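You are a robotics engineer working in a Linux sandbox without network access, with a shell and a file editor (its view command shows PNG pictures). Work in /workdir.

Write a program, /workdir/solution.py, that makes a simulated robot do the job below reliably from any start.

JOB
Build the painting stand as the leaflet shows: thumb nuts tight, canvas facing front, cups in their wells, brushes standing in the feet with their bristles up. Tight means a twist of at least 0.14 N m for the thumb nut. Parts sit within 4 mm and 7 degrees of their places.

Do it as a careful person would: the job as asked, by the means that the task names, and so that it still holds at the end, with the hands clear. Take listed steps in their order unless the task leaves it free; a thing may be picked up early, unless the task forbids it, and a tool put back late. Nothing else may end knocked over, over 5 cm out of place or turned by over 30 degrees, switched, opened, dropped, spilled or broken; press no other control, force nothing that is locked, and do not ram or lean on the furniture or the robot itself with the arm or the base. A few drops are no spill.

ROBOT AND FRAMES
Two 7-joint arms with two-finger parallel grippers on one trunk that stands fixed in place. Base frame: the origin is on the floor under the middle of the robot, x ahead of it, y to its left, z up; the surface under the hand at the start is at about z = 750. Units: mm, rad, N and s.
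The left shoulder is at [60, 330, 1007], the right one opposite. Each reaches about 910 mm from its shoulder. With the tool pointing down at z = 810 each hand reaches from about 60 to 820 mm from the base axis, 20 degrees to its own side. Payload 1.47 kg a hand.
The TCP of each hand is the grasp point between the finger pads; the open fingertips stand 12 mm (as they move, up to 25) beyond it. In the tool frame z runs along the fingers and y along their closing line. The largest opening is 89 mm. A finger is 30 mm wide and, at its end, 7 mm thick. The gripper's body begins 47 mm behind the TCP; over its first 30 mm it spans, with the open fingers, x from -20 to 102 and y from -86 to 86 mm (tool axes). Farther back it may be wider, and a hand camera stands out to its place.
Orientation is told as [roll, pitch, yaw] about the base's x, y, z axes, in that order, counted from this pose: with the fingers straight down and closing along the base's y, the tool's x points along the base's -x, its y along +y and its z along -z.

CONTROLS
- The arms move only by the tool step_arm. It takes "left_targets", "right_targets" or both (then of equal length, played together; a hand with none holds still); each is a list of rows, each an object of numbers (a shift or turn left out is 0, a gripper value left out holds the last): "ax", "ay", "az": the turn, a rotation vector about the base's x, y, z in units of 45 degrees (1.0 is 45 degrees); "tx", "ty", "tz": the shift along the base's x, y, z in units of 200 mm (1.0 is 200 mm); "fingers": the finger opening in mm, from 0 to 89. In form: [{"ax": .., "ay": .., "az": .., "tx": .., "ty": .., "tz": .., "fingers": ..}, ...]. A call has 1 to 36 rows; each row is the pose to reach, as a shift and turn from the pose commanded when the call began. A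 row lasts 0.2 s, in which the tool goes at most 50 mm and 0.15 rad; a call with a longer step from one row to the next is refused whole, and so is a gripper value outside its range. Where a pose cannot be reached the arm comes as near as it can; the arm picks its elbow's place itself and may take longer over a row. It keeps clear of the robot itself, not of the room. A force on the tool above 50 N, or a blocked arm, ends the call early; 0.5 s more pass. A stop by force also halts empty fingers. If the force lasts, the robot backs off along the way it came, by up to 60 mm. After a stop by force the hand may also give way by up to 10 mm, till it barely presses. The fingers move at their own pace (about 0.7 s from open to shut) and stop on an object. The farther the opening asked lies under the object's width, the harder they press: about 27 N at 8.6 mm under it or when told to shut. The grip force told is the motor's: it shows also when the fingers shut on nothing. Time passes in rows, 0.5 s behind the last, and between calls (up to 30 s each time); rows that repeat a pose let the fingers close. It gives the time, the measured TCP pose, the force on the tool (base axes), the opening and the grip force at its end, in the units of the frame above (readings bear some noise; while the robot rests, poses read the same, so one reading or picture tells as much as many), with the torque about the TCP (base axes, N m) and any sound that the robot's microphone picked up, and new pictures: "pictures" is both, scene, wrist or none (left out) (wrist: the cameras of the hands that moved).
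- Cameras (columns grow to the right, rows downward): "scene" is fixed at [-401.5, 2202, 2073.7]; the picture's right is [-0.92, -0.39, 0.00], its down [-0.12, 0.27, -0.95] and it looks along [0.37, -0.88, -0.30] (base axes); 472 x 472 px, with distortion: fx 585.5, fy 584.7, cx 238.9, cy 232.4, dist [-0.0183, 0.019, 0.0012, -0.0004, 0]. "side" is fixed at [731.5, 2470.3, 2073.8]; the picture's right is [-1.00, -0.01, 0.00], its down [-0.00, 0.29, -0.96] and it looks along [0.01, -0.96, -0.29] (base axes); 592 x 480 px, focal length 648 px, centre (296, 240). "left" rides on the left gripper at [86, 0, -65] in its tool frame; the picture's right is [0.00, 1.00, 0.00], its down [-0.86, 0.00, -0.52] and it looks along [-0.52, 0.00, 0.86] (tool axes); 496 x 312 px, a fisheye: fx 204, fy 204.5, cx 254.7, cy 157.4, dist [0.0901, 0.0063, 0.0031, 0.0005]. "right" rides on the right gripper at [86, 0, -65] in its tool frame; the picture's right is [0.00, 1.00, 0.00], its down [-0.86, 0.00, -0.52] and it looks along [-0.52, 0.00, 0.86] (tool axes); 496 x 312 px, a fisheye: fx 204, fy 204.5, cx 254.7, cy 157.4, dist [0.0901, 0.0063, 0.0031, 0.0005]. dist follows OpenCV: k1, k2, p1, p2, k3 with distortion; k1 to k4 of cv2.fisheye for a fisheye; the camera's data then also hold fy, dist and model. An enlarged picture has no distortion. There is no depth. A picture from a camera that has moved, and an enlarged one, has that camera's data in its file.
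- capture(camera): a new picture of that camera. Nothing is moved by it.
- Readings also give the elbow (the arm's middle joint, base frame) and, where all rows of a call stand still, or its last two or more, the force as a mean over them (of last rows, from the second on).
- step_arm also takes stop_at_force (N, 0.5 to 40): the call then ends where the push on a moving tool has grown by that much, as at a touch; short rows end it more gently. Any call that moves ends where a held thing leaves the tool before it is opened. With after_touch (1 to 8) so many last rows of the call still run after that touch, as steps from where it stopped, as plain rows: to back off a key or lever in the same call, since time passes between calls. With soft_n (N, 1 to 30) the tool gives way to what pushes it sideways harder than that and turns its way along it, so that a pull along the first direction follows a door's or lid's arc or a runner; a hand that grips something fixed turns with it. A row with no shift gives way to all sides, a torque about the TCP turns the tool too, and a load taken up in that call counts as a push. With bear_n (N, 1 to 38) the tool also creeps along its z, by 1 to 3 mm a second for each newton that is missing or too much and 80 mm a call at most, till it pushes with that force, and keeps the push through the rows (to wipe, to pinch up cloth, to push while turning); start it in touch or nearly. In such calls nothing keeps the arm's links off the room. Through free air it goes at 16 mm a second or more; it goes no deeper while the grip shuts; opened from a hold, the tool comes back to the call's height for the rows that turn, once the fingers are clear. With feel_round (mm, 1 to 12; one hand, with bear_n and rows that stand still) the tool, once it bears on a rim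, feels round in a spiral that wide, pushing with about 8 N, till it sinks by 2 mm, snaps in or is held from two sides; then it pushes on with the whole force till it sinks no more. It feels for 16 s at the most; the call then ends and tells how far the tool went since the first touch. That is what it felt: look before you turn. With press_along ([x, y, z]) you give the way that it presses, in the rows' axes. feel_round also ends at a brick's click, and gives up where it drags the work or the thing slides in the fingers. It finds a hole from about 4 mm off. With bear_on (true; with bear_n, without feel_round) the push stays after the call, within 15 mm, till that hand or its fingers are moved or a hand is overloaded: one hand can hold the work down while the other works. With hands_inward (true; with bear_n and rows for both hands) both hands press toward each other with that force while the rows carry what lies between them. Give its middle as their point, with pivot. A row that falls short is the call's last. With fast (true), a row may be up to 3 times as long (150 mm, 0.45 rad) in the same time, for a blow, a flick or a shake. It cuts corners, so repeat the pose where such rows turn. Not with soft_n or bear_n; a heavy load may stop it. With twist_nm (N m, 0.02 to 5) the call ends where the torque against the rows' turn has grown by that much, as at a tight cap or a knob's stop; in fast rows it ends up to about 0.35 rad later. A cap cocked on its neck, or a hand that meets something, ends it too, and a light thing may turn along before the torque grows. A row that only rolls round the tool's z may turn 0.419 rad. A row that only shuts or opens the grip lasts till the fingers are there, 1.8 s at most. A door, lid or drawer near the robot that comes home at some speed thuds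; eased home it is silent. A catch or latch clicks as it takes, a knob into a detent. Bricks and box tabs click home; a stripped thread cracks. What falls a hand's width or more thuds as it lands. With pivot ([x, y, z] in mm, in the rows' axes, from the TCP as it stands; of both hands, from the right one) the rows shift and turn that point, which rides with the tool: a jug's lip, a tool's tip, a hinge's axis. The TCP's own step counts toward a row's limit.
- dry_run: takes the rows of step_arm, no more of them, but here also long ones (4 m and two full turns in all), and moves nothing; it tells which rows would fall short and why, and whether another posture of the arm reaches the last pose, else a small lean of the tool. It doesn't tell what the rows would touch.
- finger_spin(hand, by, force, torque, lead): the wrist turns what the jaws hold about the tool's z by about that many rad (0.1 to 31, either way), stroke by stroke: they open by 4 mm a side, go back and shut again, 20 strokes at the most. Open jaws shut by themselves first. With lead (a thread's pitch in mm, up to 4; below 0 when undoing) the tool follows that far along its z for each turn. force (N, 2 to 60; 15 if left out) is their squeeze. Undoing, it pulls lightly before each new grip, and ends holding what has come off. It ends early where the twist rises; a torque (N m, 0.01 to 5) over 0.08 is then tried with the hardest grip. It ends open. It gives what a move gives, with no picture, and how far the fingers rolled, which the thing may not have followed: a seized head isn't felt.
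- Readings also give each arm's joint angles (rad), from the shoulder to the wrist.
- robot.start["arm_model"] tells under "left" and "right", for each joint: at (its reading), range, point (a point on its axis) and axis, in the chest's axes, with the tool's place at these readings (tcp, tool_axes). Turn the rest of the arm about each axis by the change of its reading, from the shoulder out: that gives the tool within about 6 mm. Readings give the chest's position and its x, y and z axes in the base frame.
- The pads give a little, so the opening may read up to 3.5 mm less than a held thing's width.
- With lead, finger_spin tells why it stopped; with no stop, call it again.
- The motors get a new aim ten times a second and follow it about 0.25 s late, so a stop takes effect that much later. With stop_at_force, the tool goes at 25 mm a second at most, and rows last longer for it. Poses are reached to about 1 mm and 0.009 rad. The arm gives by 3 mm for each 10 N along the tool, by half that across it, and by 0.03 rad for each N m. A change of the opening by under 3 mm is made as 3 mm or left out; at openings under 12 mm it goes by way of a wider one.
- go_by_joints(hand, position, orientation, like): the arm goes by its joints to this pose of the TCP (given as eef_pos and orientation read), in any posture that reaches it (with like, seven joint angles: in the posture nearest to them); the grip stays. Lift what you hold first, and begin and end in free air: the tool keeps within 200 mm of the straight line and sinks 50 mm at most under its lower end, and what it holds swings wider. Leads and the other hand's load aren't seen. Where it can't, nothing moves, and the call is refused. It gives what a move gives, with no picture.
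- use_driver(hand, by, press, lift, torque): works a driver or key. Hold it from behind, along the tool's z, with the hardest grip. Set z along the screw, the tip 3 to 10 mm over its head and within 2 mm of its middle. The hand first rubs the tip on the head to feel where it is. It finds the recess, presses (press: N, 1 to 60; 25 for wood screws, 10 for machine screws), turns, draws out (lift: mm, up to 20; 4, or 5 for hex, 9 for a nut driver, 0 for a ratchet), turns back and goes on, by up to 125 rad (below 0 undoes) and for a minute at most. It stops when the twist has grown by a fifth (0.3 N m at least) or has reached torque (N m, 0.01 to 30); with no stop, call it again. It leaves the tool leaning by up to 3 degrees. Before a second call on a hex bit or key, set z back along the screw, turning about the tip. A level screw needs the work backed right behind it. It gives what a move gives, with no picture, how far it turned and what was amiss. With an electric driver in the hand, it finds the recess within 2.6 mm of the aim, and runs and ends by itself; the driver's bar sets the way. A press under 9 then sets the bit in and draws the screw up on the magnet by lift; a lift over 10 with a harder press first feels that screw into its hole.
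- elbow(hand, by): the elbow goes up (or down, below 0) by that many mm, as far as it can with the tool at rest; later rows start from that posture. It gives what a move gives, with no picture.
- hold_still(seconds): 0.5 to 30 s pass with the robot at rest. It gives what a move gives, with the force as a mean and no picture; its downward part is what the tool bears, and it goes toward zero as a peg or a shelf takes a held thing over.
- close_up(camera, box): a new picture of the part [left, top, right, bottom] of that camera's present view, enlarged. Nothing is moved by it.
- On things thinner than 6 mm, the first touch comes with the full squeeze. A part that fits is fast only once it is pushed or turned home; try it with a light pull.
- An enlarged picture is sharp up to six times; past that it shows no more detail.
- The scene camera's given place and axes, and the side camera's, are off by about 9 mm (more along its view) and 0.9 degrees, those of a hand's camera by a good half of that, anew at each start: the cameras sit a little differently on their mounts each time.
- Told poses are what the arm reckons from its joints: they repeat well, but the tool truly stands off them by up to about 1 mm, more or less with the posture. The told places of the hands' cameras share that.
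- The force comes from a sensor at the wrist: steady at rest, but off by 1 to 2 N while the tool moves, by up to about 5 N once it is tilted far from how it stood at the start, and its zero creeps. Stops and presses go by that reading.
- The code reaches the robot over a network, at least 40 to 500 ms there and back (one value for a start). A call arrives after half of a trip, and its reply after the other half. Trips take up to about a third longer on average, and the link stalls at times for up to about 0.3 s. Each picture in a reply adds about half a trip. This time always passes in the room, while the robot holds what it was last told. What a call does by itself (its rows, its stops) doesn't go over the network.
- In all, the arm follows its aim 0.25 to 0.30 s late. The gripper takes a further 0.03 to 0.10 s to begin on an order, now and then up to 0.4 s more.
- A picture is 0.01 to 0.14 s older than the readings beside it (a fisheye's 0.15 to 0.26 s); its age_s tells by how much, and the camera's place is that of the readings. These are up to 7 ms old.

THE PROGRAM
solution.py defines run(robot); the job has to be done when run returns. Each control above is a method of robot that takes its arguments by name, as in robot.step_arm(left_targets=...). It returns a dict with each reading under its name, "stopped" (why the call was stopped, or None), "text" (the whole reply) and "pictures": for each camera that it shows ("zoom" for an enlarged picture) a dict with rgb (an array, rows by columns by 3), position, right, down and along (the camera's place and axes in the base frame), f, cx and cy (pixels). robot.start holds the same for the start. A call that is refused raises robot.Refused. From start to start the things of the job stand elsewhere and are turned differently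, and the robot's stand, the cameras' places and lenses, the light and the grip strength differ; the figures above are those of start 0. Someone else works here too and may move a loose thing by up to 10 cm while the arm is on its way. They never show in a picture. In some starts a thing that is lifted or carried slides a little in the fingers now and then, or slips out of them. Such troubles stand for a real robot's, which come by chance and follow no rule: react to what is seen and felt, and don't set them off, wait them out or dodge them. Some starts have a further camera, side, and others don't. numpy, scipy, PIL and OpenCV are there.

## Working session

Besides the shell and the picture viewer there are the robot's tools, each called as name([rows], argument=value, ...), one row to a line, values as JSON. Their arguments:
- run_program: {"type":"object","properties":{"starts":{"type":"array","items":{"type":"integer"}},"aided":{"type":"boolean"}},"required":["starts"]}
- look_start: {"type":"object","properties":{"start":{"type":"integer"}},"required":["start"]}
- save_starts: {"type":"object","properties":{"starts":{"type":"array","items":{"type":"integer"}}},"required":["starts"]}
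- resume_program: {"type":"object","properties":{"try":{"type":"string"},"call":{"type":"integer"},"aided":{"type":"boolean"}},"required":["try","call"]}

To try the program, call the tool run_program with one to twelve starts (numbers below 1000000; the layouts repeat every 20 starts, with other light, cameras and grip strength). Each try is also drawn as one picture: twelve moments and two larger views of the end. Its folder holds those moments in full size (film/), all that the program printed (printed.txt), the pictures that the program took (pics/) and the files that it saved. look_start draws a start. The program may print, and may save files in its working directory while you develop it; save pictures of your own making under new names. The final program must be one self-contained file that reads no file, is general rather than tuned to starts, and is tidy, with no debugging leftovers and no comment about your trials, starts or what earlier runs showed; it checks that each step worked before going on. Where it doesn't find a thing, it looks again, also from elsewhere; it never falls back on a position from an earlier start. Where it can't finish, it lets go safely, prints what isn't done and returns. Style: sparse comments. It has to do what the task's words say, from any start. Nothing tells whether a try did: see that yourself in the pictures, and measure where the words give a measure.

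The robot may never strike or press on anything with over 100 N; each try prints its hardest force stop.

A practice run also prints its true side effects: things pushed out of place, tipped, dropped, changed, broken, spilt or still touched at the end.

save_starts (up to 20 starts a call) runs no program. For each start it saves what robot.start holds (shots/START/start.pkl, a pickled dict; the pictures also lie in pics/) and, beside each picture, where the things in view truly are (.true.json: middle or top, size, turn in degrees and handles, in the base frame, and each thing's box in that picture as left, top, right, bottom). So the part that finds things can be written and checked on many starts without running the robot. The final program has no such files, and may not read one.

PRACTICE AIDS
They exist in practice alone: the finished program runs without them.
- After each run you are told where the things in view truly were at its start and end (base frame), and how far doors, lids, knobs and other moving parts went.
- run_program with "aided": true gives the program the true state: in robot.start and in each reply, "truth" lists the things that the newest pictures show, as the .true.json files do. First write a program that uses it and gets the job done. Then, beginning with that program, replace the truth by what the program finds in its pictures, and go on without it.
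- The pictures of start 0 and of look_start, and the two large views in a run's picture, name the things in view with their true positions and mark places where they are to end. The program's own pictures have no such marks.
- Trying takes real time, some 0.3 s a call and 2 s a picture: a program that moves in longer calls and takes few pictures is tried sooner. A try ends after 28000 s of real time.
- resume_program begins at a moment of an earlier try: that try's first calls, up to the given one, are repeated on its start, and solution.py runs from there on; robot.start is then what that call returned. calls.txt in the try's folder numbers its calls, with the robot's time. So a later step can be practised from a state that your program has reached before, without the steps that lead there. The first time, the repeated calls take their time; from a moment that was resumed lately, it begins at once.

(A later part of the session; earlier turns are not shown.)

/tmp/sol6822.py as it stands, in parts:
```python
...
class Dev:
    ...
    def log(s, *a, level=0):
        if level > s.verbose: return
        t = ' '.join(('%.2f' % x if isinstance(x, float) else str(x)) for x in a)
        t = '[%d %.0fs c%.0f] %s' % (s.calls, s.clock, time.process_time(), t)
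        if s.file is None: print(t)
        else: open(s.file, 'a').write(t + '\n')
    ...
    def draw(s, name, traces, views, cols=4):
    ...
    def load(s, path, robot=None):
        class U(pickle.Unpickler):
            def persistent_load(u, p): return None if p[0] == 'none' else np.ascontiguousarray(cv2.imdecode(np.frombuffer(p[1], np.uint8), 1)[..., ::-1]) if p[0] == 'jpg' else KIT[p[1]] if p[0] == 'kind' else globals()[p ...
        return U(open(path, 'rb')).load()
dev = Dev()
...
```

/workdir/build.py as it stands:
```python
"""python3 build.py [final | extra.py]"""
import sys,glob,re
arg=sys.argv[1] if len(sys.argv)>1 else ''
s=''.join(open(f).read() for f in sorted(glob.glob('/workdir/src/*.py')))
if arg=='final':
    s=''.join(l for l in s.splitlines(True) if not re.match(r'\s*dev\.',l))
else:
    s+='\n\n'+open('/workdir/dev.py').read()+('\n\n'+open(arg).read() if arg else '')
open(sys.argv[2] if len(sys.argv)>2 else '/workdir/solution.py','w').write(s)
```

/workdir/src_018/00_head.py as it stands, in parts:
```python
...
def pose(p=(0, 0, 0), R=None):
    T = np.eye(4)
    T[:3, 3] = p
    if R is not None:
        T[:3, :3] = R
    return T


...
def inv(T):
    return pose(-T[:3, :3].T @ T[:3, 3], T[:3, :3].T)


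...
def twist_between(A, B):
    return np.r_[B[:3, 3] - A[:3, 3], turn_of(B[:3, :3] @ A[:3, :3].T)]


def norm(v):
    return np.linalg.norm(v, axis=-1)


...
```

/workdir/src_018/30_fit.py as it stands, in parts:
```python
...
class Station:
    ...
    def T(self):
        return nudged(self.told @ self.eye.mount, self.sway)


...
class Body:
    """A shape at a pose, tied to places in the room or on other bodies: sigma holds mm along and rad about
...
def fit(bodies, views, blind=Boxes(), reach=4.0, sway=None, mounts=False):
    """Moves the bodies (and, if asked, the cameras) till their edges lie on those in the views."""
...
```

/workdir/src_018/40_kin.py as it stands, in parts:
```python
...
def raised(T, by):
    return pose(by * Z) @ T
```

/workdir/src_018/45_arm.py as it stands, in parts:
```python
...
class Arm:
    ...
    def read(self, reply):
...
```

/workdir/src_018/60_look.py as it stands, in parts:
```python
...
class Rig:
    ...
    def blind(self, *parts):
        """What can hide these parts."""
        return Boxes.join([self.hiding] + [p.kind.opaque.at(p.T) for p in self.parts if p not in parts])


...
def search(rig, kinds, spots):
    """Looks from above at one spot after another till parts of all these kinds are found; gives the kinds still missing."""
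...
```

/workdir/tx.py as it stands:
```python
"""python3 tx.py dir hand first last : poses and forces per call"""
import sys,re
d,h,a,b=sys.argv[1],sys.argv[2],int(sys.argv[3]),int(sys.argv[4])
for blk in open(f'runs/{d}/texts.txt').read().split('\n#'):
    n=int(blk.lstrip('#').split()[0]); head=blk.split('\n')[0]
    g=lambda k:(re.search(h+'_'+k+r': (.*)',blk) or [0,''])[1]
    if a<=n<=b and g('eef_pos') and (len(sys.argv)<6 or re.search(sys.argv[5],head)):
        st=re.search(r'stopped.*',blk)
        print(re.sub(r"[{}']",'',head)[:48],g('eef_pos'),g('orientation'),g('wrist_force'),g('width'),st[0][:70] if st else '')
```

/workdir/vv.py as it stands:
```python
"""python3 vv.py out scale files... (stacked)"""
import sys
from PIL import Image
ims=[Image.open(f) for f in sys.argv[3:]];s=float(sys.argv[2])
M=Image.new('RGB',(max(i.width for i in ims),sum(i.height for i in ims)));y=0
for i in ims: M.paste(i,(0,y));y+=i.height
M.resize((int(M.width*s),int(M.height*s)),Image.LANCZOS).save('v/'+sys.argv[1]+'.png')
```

```bash
cd /workdir; awk '/===== right block/,/===== ledge/' runs/018_start28/log.txt | cut -c1-230 | head -30; python3 tx.py 018_start28 right 372 390 | cut -c1-250; ls runs/018_start28 | grep -E "d03[6-9]|d04"
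```

```text
[366 467s c56] ===== right block
[366 467s c58] plan block right direct cost 2.41 tip [0. 4. 5.] w 32.00 pick z [-0.6   0.1  -0.79] put z [ 0.    0.61 -0.79] x [-0.   -0.79 -0.61] up [-0.  0.  1.] [ 0. -0.  1.]
[373 482s c61] take block [ 1.41  0.32 -0.24 -1.16 -1.14  0.95] 0.97
[376 488s c61] down None [-0.23  0.38  0.3   0.64  2.75  0.54] [-0.1  0.2  0.2]
[377 489s c61] gripped 32.00 [0.  0.3 0.3] [-0.03 -0.03  0.03]
[378 490s c61] lifted None 32.00 [ 0.   1.  -0.2] [-0.1  -0.02  0.08]
[383 495s c62] measure [0.43, 0.44] block [ -0.6   0.1  -0.  -15.9   0.2  -0.8] 0.44 post [ 0.3  0.6  0.9 -5.3  6.9  5.2] 0.45 beam [-1.  -0.   0.4 -5.   6.   6.6] 0.81 
[387 504s c63] watched True [ 419.2 -101.3 1064.6] [ 0.64 -0.26 -0.72]
[387 504s c63] TROUBLE right block the block is not between the fingers
[397 518s c64] inspect block [   3.14    2.2   -11.81  165.58 -255.64  -48.8 ] 0.19 inf False
[404 528s c65] inspect block [   0.74    1.49    0.69 -250.77  365.19 -177.85] -0.37 inf False
[404 528s c65] search block [ 525.35 -145.16  762.03]
[574 714s c116] TROUBLE right block no loose block is to be found
[651 797s c132] TROUBLE right block no loose block is to be found
[728 880s c147] TROUBLE right block no loose block is to be found
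[728 880s c147] STOPPED the right block could not be built in: no loose block is to be found
[728 880s c147] ===== ledge
374 step_arm  [406.5, -488.2, 825.9] [0.003, -0.655, 2.971] [0.0, 0.7, 0.2] 42.5 
375 step_arm  [390.8, -485.3, 804.3] [0.002, -0.655, 2.971] [0.4, 0.9, 0.0] 42.5 
376 step_arm stop_at_force: 7 [379.6, -483.4, 789.8] [0.001, -0.656, 2.97] [-0.1, 0.2, 0.2] 42.5 
377 step_arm  [379.4, -483.3, 789.6] [0.002, -0.654, 2.969] [0.0, 0.3, 0.3] 32.0 
378 step_arm  [379.4, -483.5, 829.5] [0.002, -0.656, 2.971] [0.0, 1.0, -0.2] 32.0 
379 go_by_joints hand: right, position: [487.676 [487.5, -349.8, 1034.3] [-0.06, -0.476, 1.929] [0.0, 0.3, -0.3] 32.0 
380 go_by_joints hand: right, position: [524.281 [524.1, -157.9, 1050.9] [-0.004, -0.651, 1.573] [0.3, -1.9, 1.8] 32.0 
381 hold_still seconds: 0.5 [524.3, -158.0, 1050.5] [-0.002, -0.653, 1.571] [0.0, -1.5, 1.1] 32.0 
384 step_arm  [525.7, -155.8, 1041.0] [0.005, -0.668, 1.572] [0.0, 0.4, 0.4] 23.1 stopped in row 1 (right hand): the held thing left the tool; the comma
385 step_arm stop_at_force: 4 [526.0, -156.1, 1035.3] [0.007, -0.668, 1.571] [-0.1, 0.8, -0.3] 23.1 
386 go_by_joints hand: left, position: [466.6782 [526.1, -156.3, 1035.5] [0.005, -0.668, 1.571] [-0.4, 0.7, -0.2] 23.1 
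387 go_by_joints hand: left, position: [419.0078 [526.1, -156.4, 1035.5] [0.005, -0.668, 1.571] [-0.2, 0.4, 0.0] 23.1 
388 step_arm  [526.2, -156.4, 1035.5] [0.005, -0.668, 1.571] [-0.3, 0.5, -0.1] 88.7 
389 go_by_joints hand: left, position: [300.0000 [526.1, -156.2, 1035.5] [0.005, -0.668, 1.571] [0.1, 0.6, -0.3] 88.7 
390 go_by_joints hand: right, position: [536.815 [537.0, -172.7, 922.2] [-0.005, -0.805, 1.965] [-0.1, 0.5, 0.1] 88.7 
d0366_after.jpg
d0373_take.jpg
d0383_measure.jpg
d0397_inspect.jpg
d0404_inspect.jpg
```

```bash
cd /workdir; grep -E "found rail" runs/018_start38/log.txt | cut -c1-230 | head -30; awk '/===== rail/,/===== mast/' runs/018_start38/log.txt | cut -c1-230 | head -30;  ls runs/018_start38 | grep -E "d05[2-9]"
```

```text
[87 92s c39] found rail [282.26 224.33 761.91] [ 0.72 -0.    0.69] 0.95 inf False True
[556 691s c98] found rail [280.92 223.81 761.38] [ 0.67 -0.    0.74] 0.97 inf False True
[591 740s c104] found rail [280.55 223.95 761.  ] [ 0.65 -0.    0.76] 0.97 inf False True
[626 789s c109] found rail [280.17 224.66 760.53] [ 0.64 -0.    0.77] 0.90 inf False True
[520 641s c89] ===== rail
[520 641s c94] drag rail right [282.26 224.33 761.91] [-24.15  -6.47   0.  ] [ 0.  0. -1.]
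[528 665s c94] dragged None [-23.66  -6.23  -4.67] [-0.1  0.1  0.3]
[539 681s c95] inspect rail [  0.57   1.35 -14.16   1.12 134.55   5.15] -0.05 inf False
[539 681s c95] search rail [315.03 218.1  761.57]
[556 691s c98] found rail [280.92 223.81 761.38] [ 0.67 -0.    0.74] 0.97 inf False True
[556 691s c100] drag rail right [280.92 223.81 761.38] [-24.15  -6.47   0.  ] [ 0.  0. -1.]
[563 712s c100] dragged None [-23.72  -7.41  -4.94] [ 0.1  0.  -0.2]
[574 729s c101] inspect rail [   1.62    5.72   -7.18   21.45 -573.27  -19.32] -0.40 inf False
[574 729s c101] search rail [315.03 216.4  761.57]
[591 740s c104] found rail [280.55 223.95 761.  ] [ 0.65 -0.    0.76] 0.97 inf False True
[591 740s c105] drag rail right [280.55 223.95 761.  ] [-25.   0.   0.] [ 0.  0. -1.]
[598 760s c105] dragged None [-24.65  -0.25  -6.45] [-0.3 -0.4 -0.3]
[609 776s c106] inspect rail [   5.68  -12.29   -2.72   46.4  -225.85  -34.52] -0.40 inf False
[609 776s c106] search rail [315.03 223.7  761.57]
[626 789s c109] found rail [280.17 224.66 760.53] [ 0.64 -0.    0.77] 0.90 inf False True
[626 789s c110] drag rail right [280.17 224.66 760.53] [-25.   0.   0.] [ 0.  0. -1.]
[633 809s c110] dragged None [-24.47   0.04  -4.49] [0.3 0.1 0. ]
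[635 813s c110] STOPPED the rail could not be built in: it lies too awkwardly
[635 813s c110] ===== mast
d0520_after.jpg
d0539_inspect.jpg
d0574_inspect.jpg
```

```bash
cd /workdir; python3 vv.py a 1 runs/018_start28/d0383_measure.jpg runs/018_start28/d0373_take.jpg; python3 vv.py b 1 runs/018_start38/d0539_inspect.jpg runs/018_start38/d0574_inspect.jpg; python3 tx.py 018_start38 right 521 532 | cut -c1-330; grep -A12 "^#384" runs/018_start28/texts.txt | cut -c1-600
```

```text
521 go_by_joints hand: left, position: [435.3890 [412.8, 19.7, 996.1] [0.002, 0.0, -1.571] [-0.2, 0.4, 0.1] 88.9 
522 go_by_joints hand: left, position: [300.0000 [412.7, 20.1, 996.0] [0.0, 0.0, -1.571] [-0.4, 0.3, 0.1] 88.9 
523 step_arm  [412.7, 19.8, 996.0] [0.002, 0.0, -1.571] [-0.3, 0.2, 0.2] 0.0 
524 go_by_joints hand: right, position: [324.452 [325.5, 76.6, 1000.9] [0.003, -0.002, -1.569] [-0.1, 0.2, 0.1] 0.0 
525 go_by_joints hand: right, position: [282.264 [282.8, 223.8, 836.9] [0.003, -0.002, -1.569] [-0.1, 0.0, 0.3] 0.0 
526 hold_still seconds: 0.5 [282.8, 223.7, 838.0] [0.003, -0.002, -1.569] [-0.1, 0.2, -0.1] 0.0 
527 step_arm stop_at_force: 2.5 [282.9, 224.2, 799.4] [0.003, -0.002, -1.569] [-0.2, 0.3, 0.3] 0.0 stopped in row 20 (right hand): the force on the tool changed by as mu
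528 step_arm bear_n: np.float64(4.3), press_alon [258.6, 218.1, 792.0] [0.003, -0.002, -1.569] [-0.2, 0.1, 0.6] 0.0 
529 step_arm  [257.7, 217.6, 830.7] [0.003, -0.002, -1.569] [-0.4, 0.2, 0.3] 0.0 
530 step_arm  [258.0, 217.5, 830.6] [0.003, -0.002, -1.569] [-0.2, 0.3, 0.4] 88.9 
531 go_by_joints hand: right, position: [319.783 [320.2, 74.0, 991.4] [0.107, -0.045, -1.691] [-0.4, 0.6, 0.1] 88.9 
532 go_by_joints hand: right, position: [300.000 [299.6, -400.4, 1090.9] [0.0, 0.009, -2.096] [-0.6, 0.5, 0.3] 88.9 
#384 step_arm {}
clock: 497.1
left_eef_pos: [300.3, 400.4, 1092.7]
left_orientation: [-0.002, -0.003, -2.091]
left_wrist_force: [0.0, -0.1, -0.3]
left_ft_torque: [0.01, -0.02, 0.01]
left_width: 88.7
left_grip_force: 0.0
left_joint angles: [0.307, -0.841, -0.346, 2.304, -0.253, 1.648, 1.105]
left_elbow: [-111.2, 402.7, 1239.0]
right_eef_pos: [525.7, -155.8, 1041.0]
right_orientation: [0.005, -0.668, 1.572]
right_wrist_force: [0.0, 0.4, 0.4]
```

View /workdir/v/a.png

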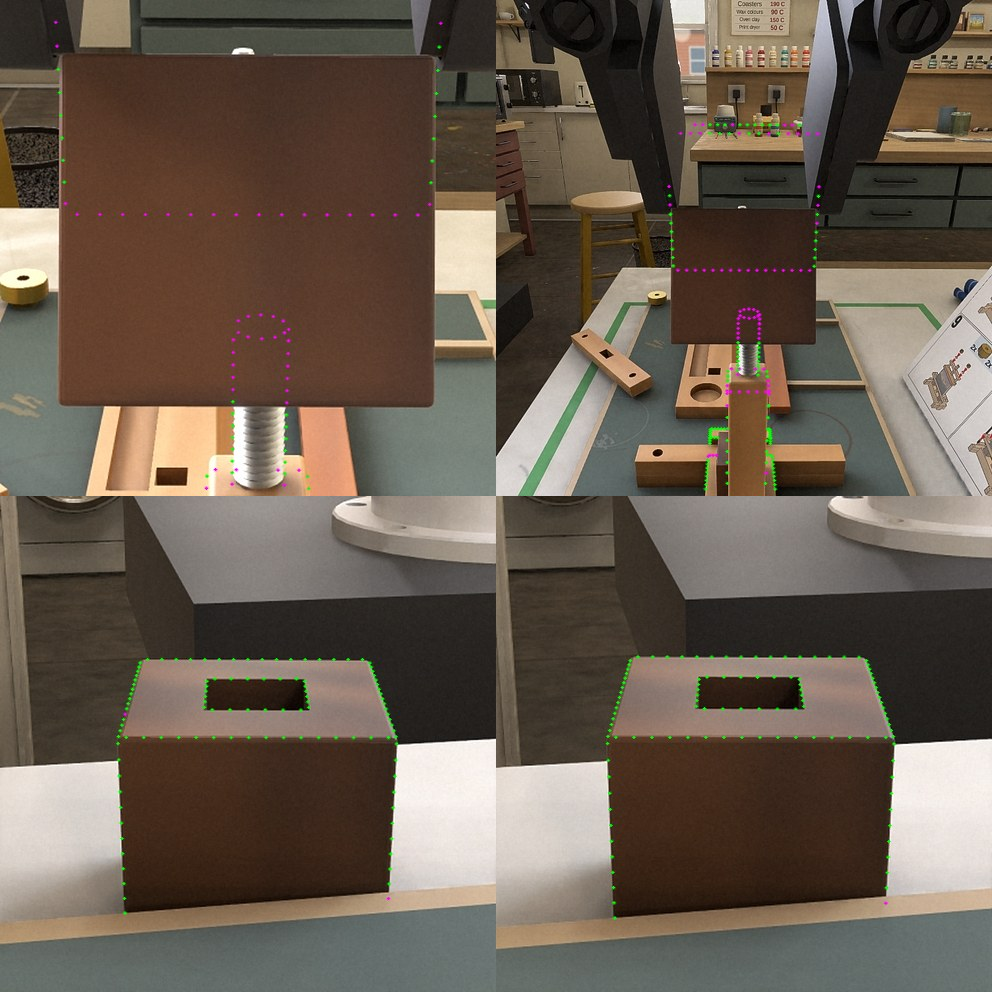

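View /workdir/v/b.png

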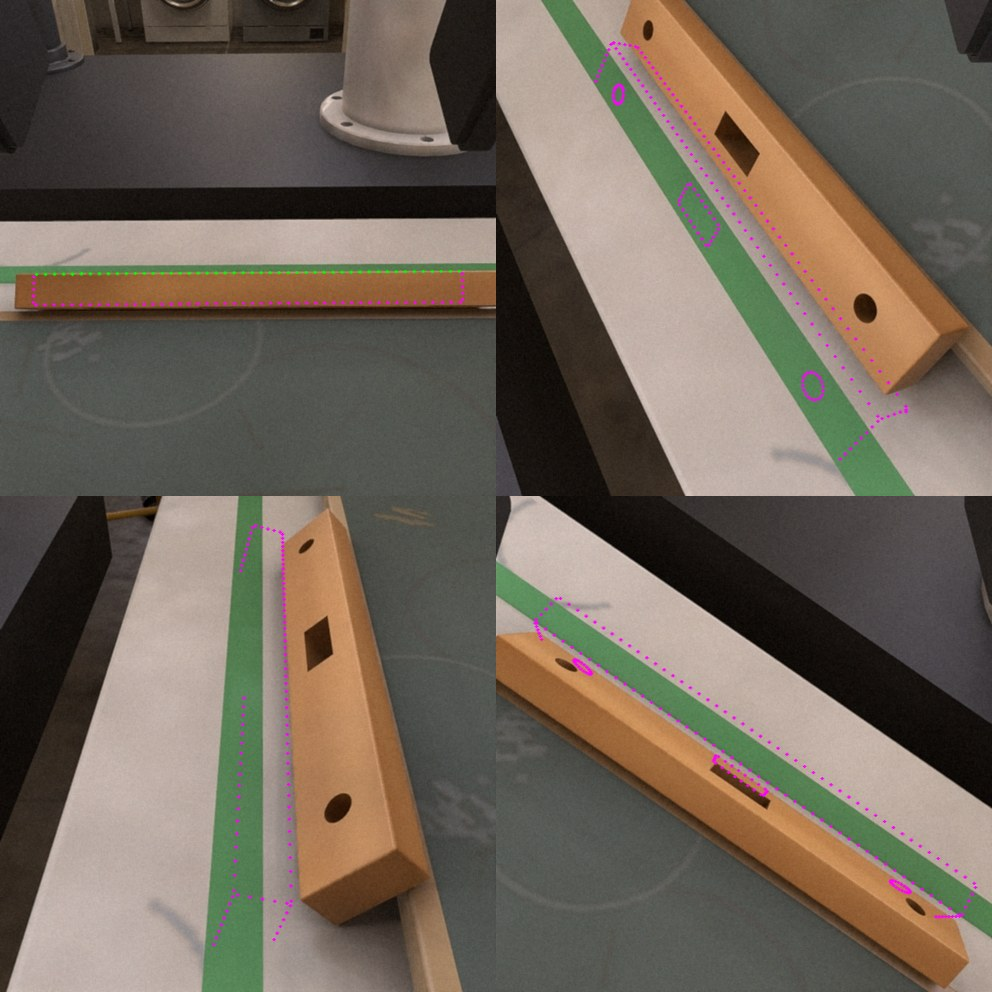

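```bash
cd /workdir; cat off.py; cat > t_p.py <<'EOF'
exec(open('/workdir/off.py').read())
arm,spots,views,reach=dev.load('runs/018_start28/k0383_measure.pkl');rig=arm.rig;part=arm.load
play = (1, 0.2, 1, 0.002, 0.02, 0.002), arm.T[:3, :3]
R=[]
for x in range(-21,22,7):
  for z in range(-7,29,7):
    b=Body(part.kind,arm.T@pose((x,0,z))@inv(arm.T)@part.T,*play,True);fit([b],views,rig.blind(part),6)
    R.append((b.worth,x,z,b.score,b.count,twist_between(part.T,b.T)*dev.K))
for r in sorted(R,key=lambda r:-r[0])[:8]: print(np.round(r[:5],2),r[5])
print(arm.T[:3,:3].T@-Z)
EOF
python3 t_p.py; cat src/30_fit.py | sed -n 60,214p
```

```text
import os,sys,types,json,glob
os.environ['OMP_NUM_THREADS']=os.environ['OPENBLAS_NUM_THREADS']='1'
os.system('python3 /workdir/build.py "" /tmp/sol%d.py'%os.getpid());exec(compile(open('/tmp/sol%d.py'%os.getpid()).read(),'/tmp/sol%d.py'%os.getpid(),'exec'))
dev.file=None
K=(1,1,1,1e3,1e3,1e3)
NAMES={'canvas clamp':'clamp','canvas ledge':'ledge','cross foot':'foot','head rail':'rail','height block':'block','middle mast':'mast','oil dipper cup':'cup','short detail brush':'brush','small landscape canvas':'canvas','thick washer':'washer','upright post':'post'}
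def truth(i):
    seen={}
    for f in glob.glob(f'/workdir/shots/{i%20}/pics/*.true.json'):
        for t in json.load(open(f))['things']: seen[(NAMES.get(t['name'],t['name']),tuple(t['centre']))]=t
    out=[(n,np.array(c,float)) for n,c in seen]
    b=[c for n,c in out if n=='ledge'][0]+(33,-295,-7)
    return out+[('beam',b),('brush',b+(-111,0,10))]
def offline(i): return Rig(types.SimpleNamespace(start=pickle.load(open(f'/workdir/shots/{i}/start.pkl','rb'))))
[ 16.99 -21.     7.     0.82  53.  ] [ -0.07  21.19  11.87 -25.61   0.96  -0.38]
[ 12.43 -21.     0.     0.76  48.  ] [-0.   16.76 13.13 -1.82  0.97 -0.22]
[  9.33  14.     7.     0.6  152.  ] [  -0.61   -6.81  -16.07 -103.33    1.85   -1.47]
[  7.22 -14.    -7.     0.66  48.  ] [-0.02  7.14 15.2  -5.56  0.82 -0.19]
[  5.99 -14.     0.     0.64  48.  ] [ -0.01  11.08  11.58 -17.9    1.03  -0.29]
[ -3.92 -21.    -7.     0.39  32.  ] [-0.02 12.43 19.23 -4.96  0.38  0.03]
[ -8.98   7.     7.     0.45 106.75] [ -0.49  -1.41  -9.05 -53.     0.38  -0.77]
[-11.58   0.     0.     0.41  88.75] [ -0.53  -0.38  -0.19 -17.92   0.86  -0.76]
[0.61 0.   0.79]
class Body:
    """A shape at a pose, tied to places in the room or on other bodies: sigma holds mm along and rad about
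    the given axes. The colour of a shaded one counts less."""

    def __init__(self, shape, T, sigma, axes=None, shaded=False):
        self.shape, self.T, self.ties, self.shaded = shape, T.copy(), [(None, T.copy())], shaded
        frame = np.kron(np.eye(2), np.eye(3) if axes is None else axes)
        self.info = frame @ np.diag(1 / np.square(np.array(sigma, float))) @ frame.T
        self.score = self.worth = self.count = self.lead = 0.0
        self.flat, self.traces = False, []

    def credit(self, share):
        self.score += share
        self.worth += share * self.count


class Trace:
    """The edges of one body in one view, and the steps in the picture that lie near them."""

    def __init__(self, body, view, blind, reach):
        self.body, self.view = body, view
        eye = view.station.T[:3, 3]
        P, tangent, out, weight, kind = body.shape.seen_from(apply(inv(body.T), eye), view.f[0])
        world, R = apply(body.T, P), body.T[:3, :3]
        uv = view.project(world)
        along = (view.project(world + 0.1 * tangent @ R.T) - uv) * 10
        scale = view.f[0] / norm(world - eye)
        keep = view.inside(uv, 4) & (norm(along) > 0.2 * scale)
        keep[keep] = ~blind.hides(world[keep] + 0.3 * out[keep] @ R.T, eye)
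        self.P, self.weight, self.kind = P[keep], weight[keep], kind[keep]
        if not keep.any():
            return
        self.uv, along, self.scale = uv[keep], unit(along[keep]), scale[keep]
        self.normal = along[:, ::-1] * (1, -1)
        outward = view.project(world[keep] + 0.1 * out[keep] @ R.T) - self.uv
        self.normal[(outward * self.normal).sum(1) < 0] *= -1
        self.find_steps(along, int(np.clip(reach * np.median(self.scale), 3, 45)) + 4)

    def find_steps(self, along, reach):
        s = np.arange(-reach, reach + 1.0)
        line = self.uv[:, None] + s[None, :, None] * self.normal[:, None]
        wide = np.clip(0.3 * np.median(self.scale), 0.7, 2.0)
        strip = self.view.sample(np.concatenate([line + k * wide * along[:, None] for k in (-1, 0, 1)]))
        strip = cv2.GaussianBlur(strip.reshape(3, *line.shape[:2], 3).mean(0), (5, 1), 0.8)
        step = np.zeros_like(strip)
        step[:, 1:-1] = strip[:, 2:] - strip[:, :-2]
        grey = step.mean(2, keepdims=True)
        power = np.sqrt(grey[..., 0] ** 2 + 2 * ((step - grey) ** 2).sum(2)) / (strip.mean(2) + 50)
        paint, tint = self.body.shape.paint, self.view.station.eye.tint
        inner = np.roll(likeness(strip, paint, tint, 1 + self.body.shaded), 3, 1)
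        outer = np.roll(likeness(strip, paint, tint), -3, 1)
        kind = self.kind[:, None]
        suits = np.where(kind == 0, (0.1 + 0.9 * inner) * (1 - 0.6 * outer),
                         np.where(kind == 1, 0.1 + 0.5 * np.minimum(inner, outer),
                                  np.where(kind == 2, 0.1 + 0.9 * inner, 0.7)))
        a, b, c = np.roll(power, 1, 1), power, np.roll(power, -1, 1)
        merit = np.where((b > a) & (b >= c), b * b / (b * b + 0.06 ** 2) * suits, 0)
        merit[:, :3] = merit[:, -3:] = 0
        best = np.argsort(-merit, 1)[:, :4]
        self.merit = np.take_along_axis(merit, best, 1)
        self.offset = np.take_along_axis(s + 0.5 * (a - c) / np.minimum(a - 2 * b + c, -1e-9), best, 1)
        self.offset[self.merit == 0] = 1e3

    def misses(self):
        """How far each step lies from the edge as it now projects, and that edge's gradient."""
        C = self.view.station.T
        world = apply(self.body.T, self.P)
        local = apply(inv(C), world)
        at = (self.view.pixels(local) * self.normal).sum(1)
        slope = np.stack([(self.view.pixels(local + 0.01 * e) * self.normal).sum(1) - at for e in (X, Y, Z)], 1)
        miss = self.offset - (at - (self.uv * self.normal).sum(1))[:, None]
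        return miss, 100 * slope @ C[:3, :3].T, world


def springs(item, sway):
    """What keeps a body, a station or a camera in place: (body or None, stiffness, stretch, lever on that body)."""
    if isinstance(item, Station):
        yield None, np.diag((1e4 if item.firm else 1) / np.square(np.repeat(sway, 3))), item.sway, None
    elif isinstance(item, Eye):
        yield None, np.diag(1 / np.square(np.repeat((6, 0.012), 3))), twist_between(np.eye(4), item.mount), None
    else:
        for host, place in item.ties:
            frame = host.T if host else np.eye(4)
            yield host, item.info, twist_between(frame @ place, item.T), frame[:3, :3] @ place[:3, 3]


def fit(bodies, views, blind=Boxes(), reach=4.0, sway=None, mounts=False):
    """Moves the bodies (and, if asked, the cameras) till their edges lie on those in the views."""
    stations = list({id(v.station): v.station for v in views}.values())
    free = list(bodies) + (stations if sway else []) + (list({s.eye: 0 for s in stations}) if mounts else [])
    slot = {id(item): slice(6 * i, 6 * i + 6) for i, item in enumerate(free)}
    stages = [reach]
    while stages[-1] > 0.6:
        stages.append(stages[-1] / 2.5)
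    for stage in stages + [0.0]:
        traces = []
        for body in bodies:
            others = Boxes.join([blind] + [b.shape.opaque.at(b.T) for b in bodies if b is not body])
            traces += [Trace(body, v, others + v.station.blind, stage) for v in views]
        traces = [t for t in traces if len(t.P)]
        for share in (0.6, 0.4, 0.25):
            H, g = np.zeros((6 * len(free),) * 2), np.zeros(6 * len(free))
            for item in free:
                for host, info, off, lever in springs(item, sway):
                    J = np.zeros((6, len(g)))
                    J[:, slot[id(item)]] = np.eye(6)
                    if host:
                        J[:, slot[id(host)]] = np.kron([[0, 1], [0, 0]], np.cross(np.eye(3), lever)) - np.eye(6)
                    H += J.T @ info @ J
                    g -= J.T @ info @ off
            for t in traces:
                miss, slope, world = t.misses()
                sigma = np.maximum(share * stage * t.scale, 0.9)[:, None]
                odds = t.merit * np.exp(-0.5 * np.minimum((miss / sigma) ** 2, 60))
                total = odds.sum(1) + 1e-12
                wanted = (odds * miss).sum(1) / total
                weight = t.weight * total / (total + 0.12) / (1 + (sigma[:, 0] / 1.5) ** 2)
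                C = t.view.station.T
                # The last column stands for blur and rounding, which make a thing look a little fat or thin.
                J = np.c_[np.zeros((len(world), len(g))), t.kind != 1]
                J[:, slot[id(t.body)]] = np.c_[slope, cross(world - t.body.T[:3, 3], slope)]
                moved = -np.c_[slope, cross(world - C[:3, 3], slope)]
                if sway:
                    J[:, slot[id(t.view.station)]] = moved
                if mounts:
                    J[:, slot[id(t.view.station.eye)]] = moved @ np.kron(np.eye(2), t.view.station.told[:3, :3])
                N, pull = J.T @ (J * weight[:, None]), J.T @ (weight * wanted)
                fat = N[:-1, -1] / (N[-1, -1] + 1)
                H += N[:-1, :-1] - np.outer(fat, N[-1, :-1])
                g += pull[:-1] - fat * pull[-1]
            change = np.linalg.solve(H, g)
            for item in free:
                k = slot[id(item)]
                if isinstance(item, Body):
                    item.T = nudged(item.T, change[k])
                elif isinstance(item, Station):
                    item.sway = item.sway + change[k]
                else:
                    item.mount = nudged(item.mount, change[k])
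    for body in bodies:
        rate(body, [t for t in traces if t.body is body])
    return traces


def rate(body, traces):
    """score: the share of its edges that the pictures bear out; worth: by how much those outweigh the rest."""
    body.score = body.worth = body.count = 0.0
    if traces:
        met = np.concatenate([np.minimum(2.5 * (t.merit * (np.abs(t.misses()[0]) < np.maximum(1.3, 0.25 * t.scale)[:, None]))
                                         .max(1), 1) for t in traces])
        kind, weight = np.concatenate([t.kind for t in traces]), np.concatenate([t.weight for t in traces])
        weight = weight * np.where(kind == 1, 0.25, 1)
        body.count = weight.sum()
        body.score = (met * weight).sum() / (body.count + 3)
        body.worth = ((met - 0.55) * weight).sum()
```

```bash
cd /workdir; cat > /tmp/sl.py <<'EOF'
import glob,re,numpy as np
for f in sorted(glob.glob('runs/01[678]_*/log.txt')):
    z=''
    for l in open(f):
        if '] plan' in l: z=re.search(r'put z (\[.*?\])',l).group(1)
        m=re.match(r'\[(\d+) .*?\] measure (\[.*?\]) (\w+) \[(.*?)\] ([\d.-]+)',l)
        if m:
            v=np.array(m.group(4).split(),float)
            if np.linalg.norm(v[:3])>2.5 or np.linalg.norm(v[3:5])>60 or float(m.group(5))<0.55: print(f[5:-8],m.group(1),m.group(2),m.group(3),v.tolist(),m.group(5),'z',z)
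EOF
python3 /tmp/sl.py | cut -c1-200
cat > t_p.py <<'EOF'
exec(open('/workdir/off.py').read())
arm,spots,views,reach=dev.load('runs/018_start28/k0383_measure.pkl');rig=arm.rig;part=arm.load
play = (1, 0.2, 1, 0.002, 0.02, 0.002), arm.T[:3, :3]
os.chdir('/tmp')
for d in (7,14,18,21,28):
    b=Body(part.kind,raised(part.T,-d),*play,True);t=fit([b],views,rig.blind(part),6)
    print(d,np.round([b.worth,b.score,b.count],2),twist_between(part.T,b.T)*dev.K);dev.draw('s%d'%d,t,views)
EOF
python3 t_p.py; python3 vv.py a 0.8 /tmp/d0000_s14.jpg /tmp/d0000_s21.jpg
```

```text
016_start11 152 [0.83, 0.83] foot [0.4, -0.4, -3.3, 0.3, -56.8, 6.1] 0.83 z [ 0.  0. -1.]
016_start11 837 [0.55, 0.58, 0.58] cup [0.9, 2.4, 0.3, -3.6, 5.2, -0.0] 0.58 z [-0.13 -0.48 -0.87]
016_start11 882 [0.54, 0.65, 0.66] cup [0.8, -2.9, 1.0, -3.7, -0.0, 0.0] 0.65 z [-0.13  0.48 -0.87]
016_start3 331 [0.28, 0.29, 0.94] foot [1.1, 0.0, 7.1, -5.3, 119.4, 4.2] 0.94 z [ 0.  0. -1.]
016_start3 339 [0.36, 0.35, 0.88] foot [0.6, 0.2, 3.8, -1.6, 68.3, 3.1] 0.88 z [ 0.  0. -1.]
016_start3 1255 [0.72, 0.72, 0.83] brush [-0.1, -0.8, -6.3, 25.3, -16.4, -0.1] 0.83 z [ 0.48  0.84 -0.26]
016_start6 308 [0.07, 0.2, 0.16] post [-27.9, 0.0, 6.2, 0.2, 408.0, 0.9] 0.16 z [ 0.97  0.   -0.26]
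016_start6 322 [0.57, 0.52, 0.68] post [-3.6, -0.1, 14.8, -2.7, -9.0, 0.6] 0.68 z [ 0.97  0.   -0.26]
016_start6 458 [0.48, 0.95] block [-0.0, 0.0, -4.0, -1.3, 13.3, -0.2] 0.95 z [-0.61 -0.   -0.79]
016_start6 502 [0.78, 0.81] ledge [-0.7, -0.2, -2.9, -3.2, 5.3, 2.5] 0.81 z [ 0.  0. -1.]
016_start6 514 [0.5, 0.51, 0.51] ledge [-0.1, 0.3, -0.4, -1.0, 3.7, 0.4] 0.50 z [ 0.  0. -1.]
016_start6 522 [0.51, 0.51, 0.52] ledge [-0.1, -0.1, 0.5, -0.1, 4.3, 0.0] 0.51 z [ 0.  0. -1.]
016_start6 601 [0.26, 0.56, 0.98] clamp [-0.4, -0.1, -7.1, 7.0, 0.3, 1.1] 0.98 z [ 0.  0. -1.]
016_start6 728 [0.24, 0.24, 0.61] mast [4.7, -0.1, 1.1, 0.0, -31.6, -0.1] 0.61 z [ 0.97  0.   -0.26]
016_start6 738 [0.47, 0.47, 0.73] mast [42.2, -0.0, 8.8, -0.4, -381.2, -1.1] 0.73 z [ 0.97  0.   -0.26]
016_start6 1172 [0.65, 0.61, 0.63] cup [-0.5, 2.4, 1.0, -8.9, -3.2, 0.0] 0.65 z [ 0.13 -0.48 -0.87]
016_start6 1207 [0.68, 0.82] cup [-0.7, 2.7, 0.5, 3.8, -0.6, -0.0] 0.82 z [-0.13  0.48 -0.87]
016_start8 385 [0.36, 0.39, 0.84] block [0.2, -0.3, -10.0, 62.6, -1.9, 0.3] 0.84 z [-0.    0.61 -0.79]
016_start8 1136 [0.7, 0.7, 0.76] mast [2.5, 0.0, 6.0, -1.9, 33.8, -1.0] 0.76 z [ 0.97  0.   -0.26]
016_start8 1166 [0.66, 0.65, 0.86] mast [6.8, 0.2, 7.8, -2.2, -12.0, 0.2] 0.86 z [1. 0. 0.]
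016_start8 1172 [0.53, 0.53, 0.96] mast [-0.9, 7.4, 6.5, 16.5, -0.3, -3.2] 0.96 z [1. 0. 0.]
017_start1 836 [0.82, 0.85] nut [1.3, -2.3, 0.4, -11.4, -5.8, 0.3] 0.85 z [ 0.  0. -1.]
017_start1 949 [0.52, 0.69, 0.7] cup [-1.0, 2.3, 0.2, -3.8, -4.7, 0.0] 0.69 z [ 0.13 -0.48 -0.87]
017_start1 995 [0.63, 0.77] cup [0.9, -3.0, 0.8, -2.6, -1.1, -0.0] 0.77 z [-0.13  0.48 -0.87]
017_start1 1095 [0.65, 0.63, 0.84] brush [1.6, 8.7, -3.7, -28.9, -0.0, 0.2] 0.84 z [ 0.18  0.68 -0.71]
017_start1 1105 [0.54, 0.47, 0.77] brush [-2.6, -10.2, 2.7, 30.4, -8.2, -0.3] 0.77 z [ 0.18  0.68 -0.71]
017_start13 359 [0.51, 0.77] block [-0.6, 0.5, -2.7, -0.2, -1.4, -0.3] 0.77 z [ 0.61 -0.   -0.79]
017_start13 1122 [0.44, 0.73] brush [-3.0, 0.7, -0.2, 0.9, 3.3, 0.0] 0.73 z [ 0.59 -0.16 -0.79]
017_start13 1178 [0.39, 0.75] brush [1.2, 1.0, 2.8, 32.7, -13.0, -0.2] 0.75 z [ 0.16  0.59 -0.79]
017_start14 659 [0.17, 0.58, 0.94] mast [0.3, 1.6, -2.0, 4.2, 4.1, -0.2] 0.94 z [ 0.97  0.   -0.26]
017_start14 958 [0.57, 0.65, 0.61] cup [-0.7, 2.3, 1.0, -8.4, -2.9, -0.0] 0.65 z [ 0.13 -0.48 -0.87]
017_start14 1175 [0.47, 0.45, 0.84] brush [-2.3, 1.5, -0.4, -49.4, -194.2, 0.2] 0.84 z [ 0.59 -0.16 -0.79]
017_start14 1184 [0.56, 0.55, 0.71] brush [2.0, -0.7, 0.6, 49.4, 198.1, -0.6] 0.71 z [ 0.59 -0.16 -0.79]
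017_start14 1190 [0.63, 0.66, 0.79] brush [0.4, -0.1, 4.7, 1.3, 1.6, 0.0] 0.79 z [ 0.59 -0.16 -0.79]
017_start15 636 [0.43, 0.29, 0.77] mast [4.7, 0.0, -1.4, 0.1, -49.1, -2.2] 0.77 z [ 1. -0.  0.]
017_start15 762 [0.81, 0.81] nut [2.0, -1.0, 1.6, 1.5, -17.0, 0.3] 0.81 z [ 0. -0. -1.]
017_start15 861 [0.65, 0.71, 0.75] cup [-0.7, -2.9, -0.2, -0.9, -0.2, 0.0] 0.71 z [-0.13 -0.48 -0.87]
017_start15 872 [0.58, 0.73] cup [0.1, 2.6, 0.2, 6.7, -0.9, 0.0] 0.73 z [-0.13 -0.48 -0.87]
017_start15 913 [0.79, 0.82] cup [-0.6, 2.4, -0.7, 4.4, 0.8, 0.0] 0.82 z [-0.13  0.48 -0.87]
017_start15 923 [0.56, 0.73] cup [0.2, -2.5, 0.7, -4.6, -1.2, -0.0] 0.73 z [-0.13  0.48 -0.87]
017_start15 959 [0.21, 0.43, 0.56] brush [-2.1, 7.5, -6.1, 4.0, 3.9, 0.0] 0.56 z [ 0.25 -0.96 -0.13]
017_start15 969 [0.5, 0.53, 0.66] brush [1.3, -8.3, 3.6, 15.8, 0.9, 0.1] 0.66 z [ 0.25 -0.96 -0.13]
017_start15 1007 [0.66, 0.66, 0.94] brush [1.2, 4.7, -4.5, 30.8, -5.7, 0.2] 0.94 z [ 0.16  0.59 -0.79]
017_start15 1016 [0.54, 0.55, 0.9] brush [-1.8, -4.9, 3.9, -30.1, 8.2, -0.1] 0.90 z [ 0.16  0.59 -0.79]
017_start15 1074 [0.69, 0.73] brush [-0.7, -0.5, -2.7, 0.9, 9.4, 0.1] 0.73 z [ 0.53 -0.31 -0.79]
017_start15 1141 [0.59, 0.81] brush [0.4, 1.2, 2.2, 30.0, -9.4, -0.1] 0.81 z [ 0.16  0.59 -0.79]
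017_start15 1151 [0.45, 0.7, 0.77] brush [-0.2, -0.1, 0.4, -60.3, 15.9, -1.0] 0.70 z [ 0.16  0.59 -0.79]
017_start16 380 [0.64, 0.68, 0.98] ledge [-1.2, -0.3, -3.5, -10.7, 88.8, 1.9] 0.98 z [ 0. -0. -1.]
017_start16 556 [0.39, 0.96] rail [-0.4, 1.5, -3.0, 10.0, 0.7, 1.7] 0.96 z [-0.   -0.26 -0.97]
017_start16 849 [0.74, 0.71] cup [0.6, -2.3, -1.9, -3.0, -2.6, 0.0] 0.74 z [ 0.  0. -1.]
017_start16 891 [0.6, 0.61, 0.72] cup [-0.5, 3.1, 1.1, -12.5, -3.3, 0.0] 0.72 z [-0.   -0.5  -0.87]
017_start16 1036 [0.53, 0.53, 0.94] brush [1.7, 4.9, -4.0, 32.5, -8.7, -0.1] 0.94 z [ 0.16  0.59 -0.79]
017_start16 1046 [0.49, 0.54, 0.81] brush [-1.3, -4.6, 3.6, -31.8, 9.4, -0.1] 0.81 z [ 0.16  0.59 -0.79]
017_start17 453 [0.65, 0.57, 0.96] canvas [0.5, 0.5, -5.6, 13.2, -0.1, 1.2] 0.96 z [-0.    0.26 -0.97]
017_start17 911 [0.7, 0.71, 0.72] cup [1.3, -2.9, -1.0, -3.1, -0.4, -0.0] 0.70 z [ 0.13 -0.48 -0.87]
017_start17 928 [0.63, 0.71, 0.69] cup [-1.3, 2.7, 1.0, 0.8, -0.4, -0.0] 0.71 z [ 0.13 -0.48 -0.87]
017_start19 407 [0.85, 0.85] ledge [0.3, -0.3, -3.5, 9.8, 3.5, 2.3] 0.85 z [ 0.  0. -1.]
017_start2 579 [0.57, 0.86] mast [-2.3, -1.1, -1.4, -1.9, 13.5, 0.6] 0.86 z [ 0.97 -0.   -0.26]
017_start2 1057 [0.63, 0.68, 0.71] brush [-0.9, -0.4, -2.6, -14.6, 16.7, -0.1] 0.68 z [ 0.43  0.43 -0.79]
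017_start4 985 [0.57, 0.56, 0.72] cup [-0.2, 2.1, 1.5, -12.9, -3.6, 0.0] 0.72 z [ 0.13 -0.48 -0.87]
017_start5 561 [0.92] washer [-0.0, -0.4, -0.6, -62.3, -0.1, -0.3] 0.92 z [-0.    0.26 -0.97]
017_start7 864 [0.74, 0.59] cup [0.7, -2.9, -0.1, 12.2, 1.9, 0.0] 0.74 z [ 0.13 -0.48 -0.87]
017_start7 881 [0.56, 0.62, 0.71] cup [-0.7, 3.8, 2.0, -8.1, -4.8, 0.0] 0.71 z [ 0.13 -0.48 -0.87]
017_start7 1019 [0.69, 0.7, 0.86] brush [1.1, 4.6, -4.0, 36.4, -11.1, -0.1] 0.86 z [ 0.18  0.68 -0.71]
017_start7 1029 [0.58, 0.6, 0.9] brush [-1.2, -2.9, 3.4, -43.2, 14.2, 0.1] 0.90 z [ 0.18  0.68 -0.71]
017_start7 1089 [0.68, 0.85] brush [-1.2, -0.0, -3.4, 5.4, 25.6, 0.0] 0.85 z [ 0.59 -0.16 -0.79]
018_start12 546 [0.23, 0.55, 0.96] clamp [-0.0, 0.8, -6.5, 3.3, 1.0, 2.4] 0.96 z [ 0. -0. -1.]
018_start12 605 [0.71, 0.95] rail [0.1, 1.5, -3.1, -8.9, -0.6, -2.6] 0.95 z [ 0.    0.26 -0.97]
018_start12 910 [0.66, 0.62, 0.63] cup [0.8, -2.5, -0.8, 4.4, -0.1, 0.0] 0.66 z [ 0.13 -0.48 -0.87]
018_start12 921 [0.55, 0.66, 0.65] cup [-0.7, 2.9, 1.1, -11.0, -7.6, 0.0] 0.66 z [ 0.13 -0.48 -0.87]
018_start15 771 [0.18, 0.79] nut [0.7, -0.8, -2.5, 1.0, -16.3, 0.5] 0.79 z [ 0. -0. -1.]
018_start15 822 [0.78, 0.78] nut [-1.8, -0.4, -1.8, -0.5, 20.1, -0.5] 0.78 z [ 0. -0. -1.]
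018_start15 857 [0.73, 0.75] cup [-0.6, -3.0, 0.4, -2.2, -1.4, 0.0] 0.75 z [-0.13 -0.48 -0.87]
018_start15 868 [0.54, 0.63, 0.62] cup [0.4, 3.3, 1.0, 8.6, -2.2, -0.0] 0.63 z [-0.13 -0.48 -0.87]
018_start20 318 [0.64, 0.61, 0.86] post [-0.4, -0.5, -6.5, 13.9, -0.1, -0.2] 0.86 z [ 0.    0.97 -0.26]
018_start20 378 [0.26, 0.85] block [-0.1, 1.0, -5.4, -10.1, 1.5, 0.3] 0.85 z [-0.   -0.61 -0.79]
018_start20 422 [0.65, 0.94] block [-0.7, 1.2, -1.4, 75.5, -0.6, -1.0] 0.94 z [ 0.    0.87 -0.5 ]
018_start23 253 [0.9] post [-0.2, -0.1, -2.6, -3.8, 0.4, 1.1] 0.90 z [-0.   -0.87 -0.5 ]
018_start23 389 [0.42, 0.96] block [-0.5, -0.4, -3.6, -11.1, 0.4, -0.7] 0.96 z [ 0.    0.61 -0.79]
018_start23 631 [0.32, 0.32, 0.93] mast [4.4, -0.9, 13.8, -3.8, -41.5, -0.4] 0.93 z [ 0.97 -0.   -0.26]
018_start26 799 [0.77, 0.75] cup [-0.6, -2.9, -0.3, -4.4, 1.4, -0.0] 0.77 z [-0.13 -0.48 -0.87]
018_start26 809 [0.58, 0.64, 0.63] cup [0.8, 2.5, 0.4, -4.6, 3.6, -0.0] 0.64 z [-0.13 -0.48 -0.87]
018_start28 305 [0.81, 0.79] post [-0.2, -0.2, -3.5, -3.8, -2.8, 0.6] 0.81 z [ 0.87 -0.   -0.5 ]
018_start28 383 [0.43, 0.44] block [-0.6, 0.1, -0.0, -15.9, 0.2, -0.8] 0.44 z [ 0.    0.61 -0.79]
018_start28 931 [0.35, 0.38, 0.97] ledge [-0.1, -0.5, 0.2, -73.6, -12.4, 0.4] 0.97 z [ 0. -0. -1.]
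018_start28 1178 [0.54, 0.59, 0.96] rail [-0.2, -0.1, -4.6, 3.6, -0.1, -2.3] 0.96 z [ 0. -0. -1.]
018_start29 898 [0.43, 0.42, 0.68] cup [-0.1, -5.3, -1.2, 9.7, -4.4, -0.1] 0.68 z [-0.   -0.5  -0.87]
018_start29 908 [0.5, 0.59, 0.6] cup [-0.0, 4.1, 1.1, -5.7, -1.2, 0.0] 0.59 z [-0.   -0.5  -0.87]
018_start29 966 [0.71, 0.76] cup [-1.0, 2.7, -0.4, 6.4, -0.7, 0.0] 0.76 z [ 0.    0.5  -0.87]
018_start29 976 [0.75, 0.76] cup [0.3, -2.7, 0.9, -4.7, -0.1, 0.0] 0.75 z [ 0.    0.5  -0.87]
018_start30 856 [0.55, 0.59, 0.79] cup [1.7, -4.3, -1.4, 7.3, -3.0, -0.0] 0.79 z [ 0.13 -0.48 -0.87]
018_start30 892 [0.61, 0.61, 0.76] cup [-1.9, 3.7, 1.4, 24.0, 9.5, -0.4] 0.76 z [ 0.13 -0.48 -0.87]
018_start30 939 [0.61, 0.64, 0.77] cup [0.8, -3.1, 0.4, -4.0, 1.6, 0.1] 0.77 z [-0.13  0.48 -0.87]
018_start31 855 [0.54, 0.63, 0.63] cup [1.3, 3.0, 0.9, -12.5, 5.5, -0.0] 0.63 z [-0.13 -0.48 -0.87]
018_start38 1042 [0.85, 0.85] washer [0.6, -0.6, -0.5, -65.5, 0.5, 0.2] 0.85 z [ 0.    0.26 -0.97]
018_start38 1256 [0.35, 0.8] cup [-0.0, -0.4, 2.8, 19.1, -1.2, 0.0] 0.80 z [ 0.    0.38 -0.92]
018_start5 117 [0.85, 0.85] foot [0.0, -0.6, -2.7, 0.9, -42.7, -0.7] 0.85 z [ 0.  0. -1.]
7 [ -3.65   0.5  101.75] [ -0.56  -0.79  -6.19 -47.94   0.51  -0.84]
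14 [ 17.45   0.65 154.  ] [ -0.6   -4.09 -17.44 -92.52   1.13  -1.45]
18 [ 17.72   0.65 154.  ] [ -0.61  -2.95 -18.13 -92.36   1.28  -1.13]
21 [-25.92   0.4  176.  ] [ -0.5   -0.49 -18.93 -71.64   0.52  -0.83]
28 [-63.19   0.31 268.  ] [ -0.51  -2.01 -23.95 111.92  -0.91  -1.41]
```

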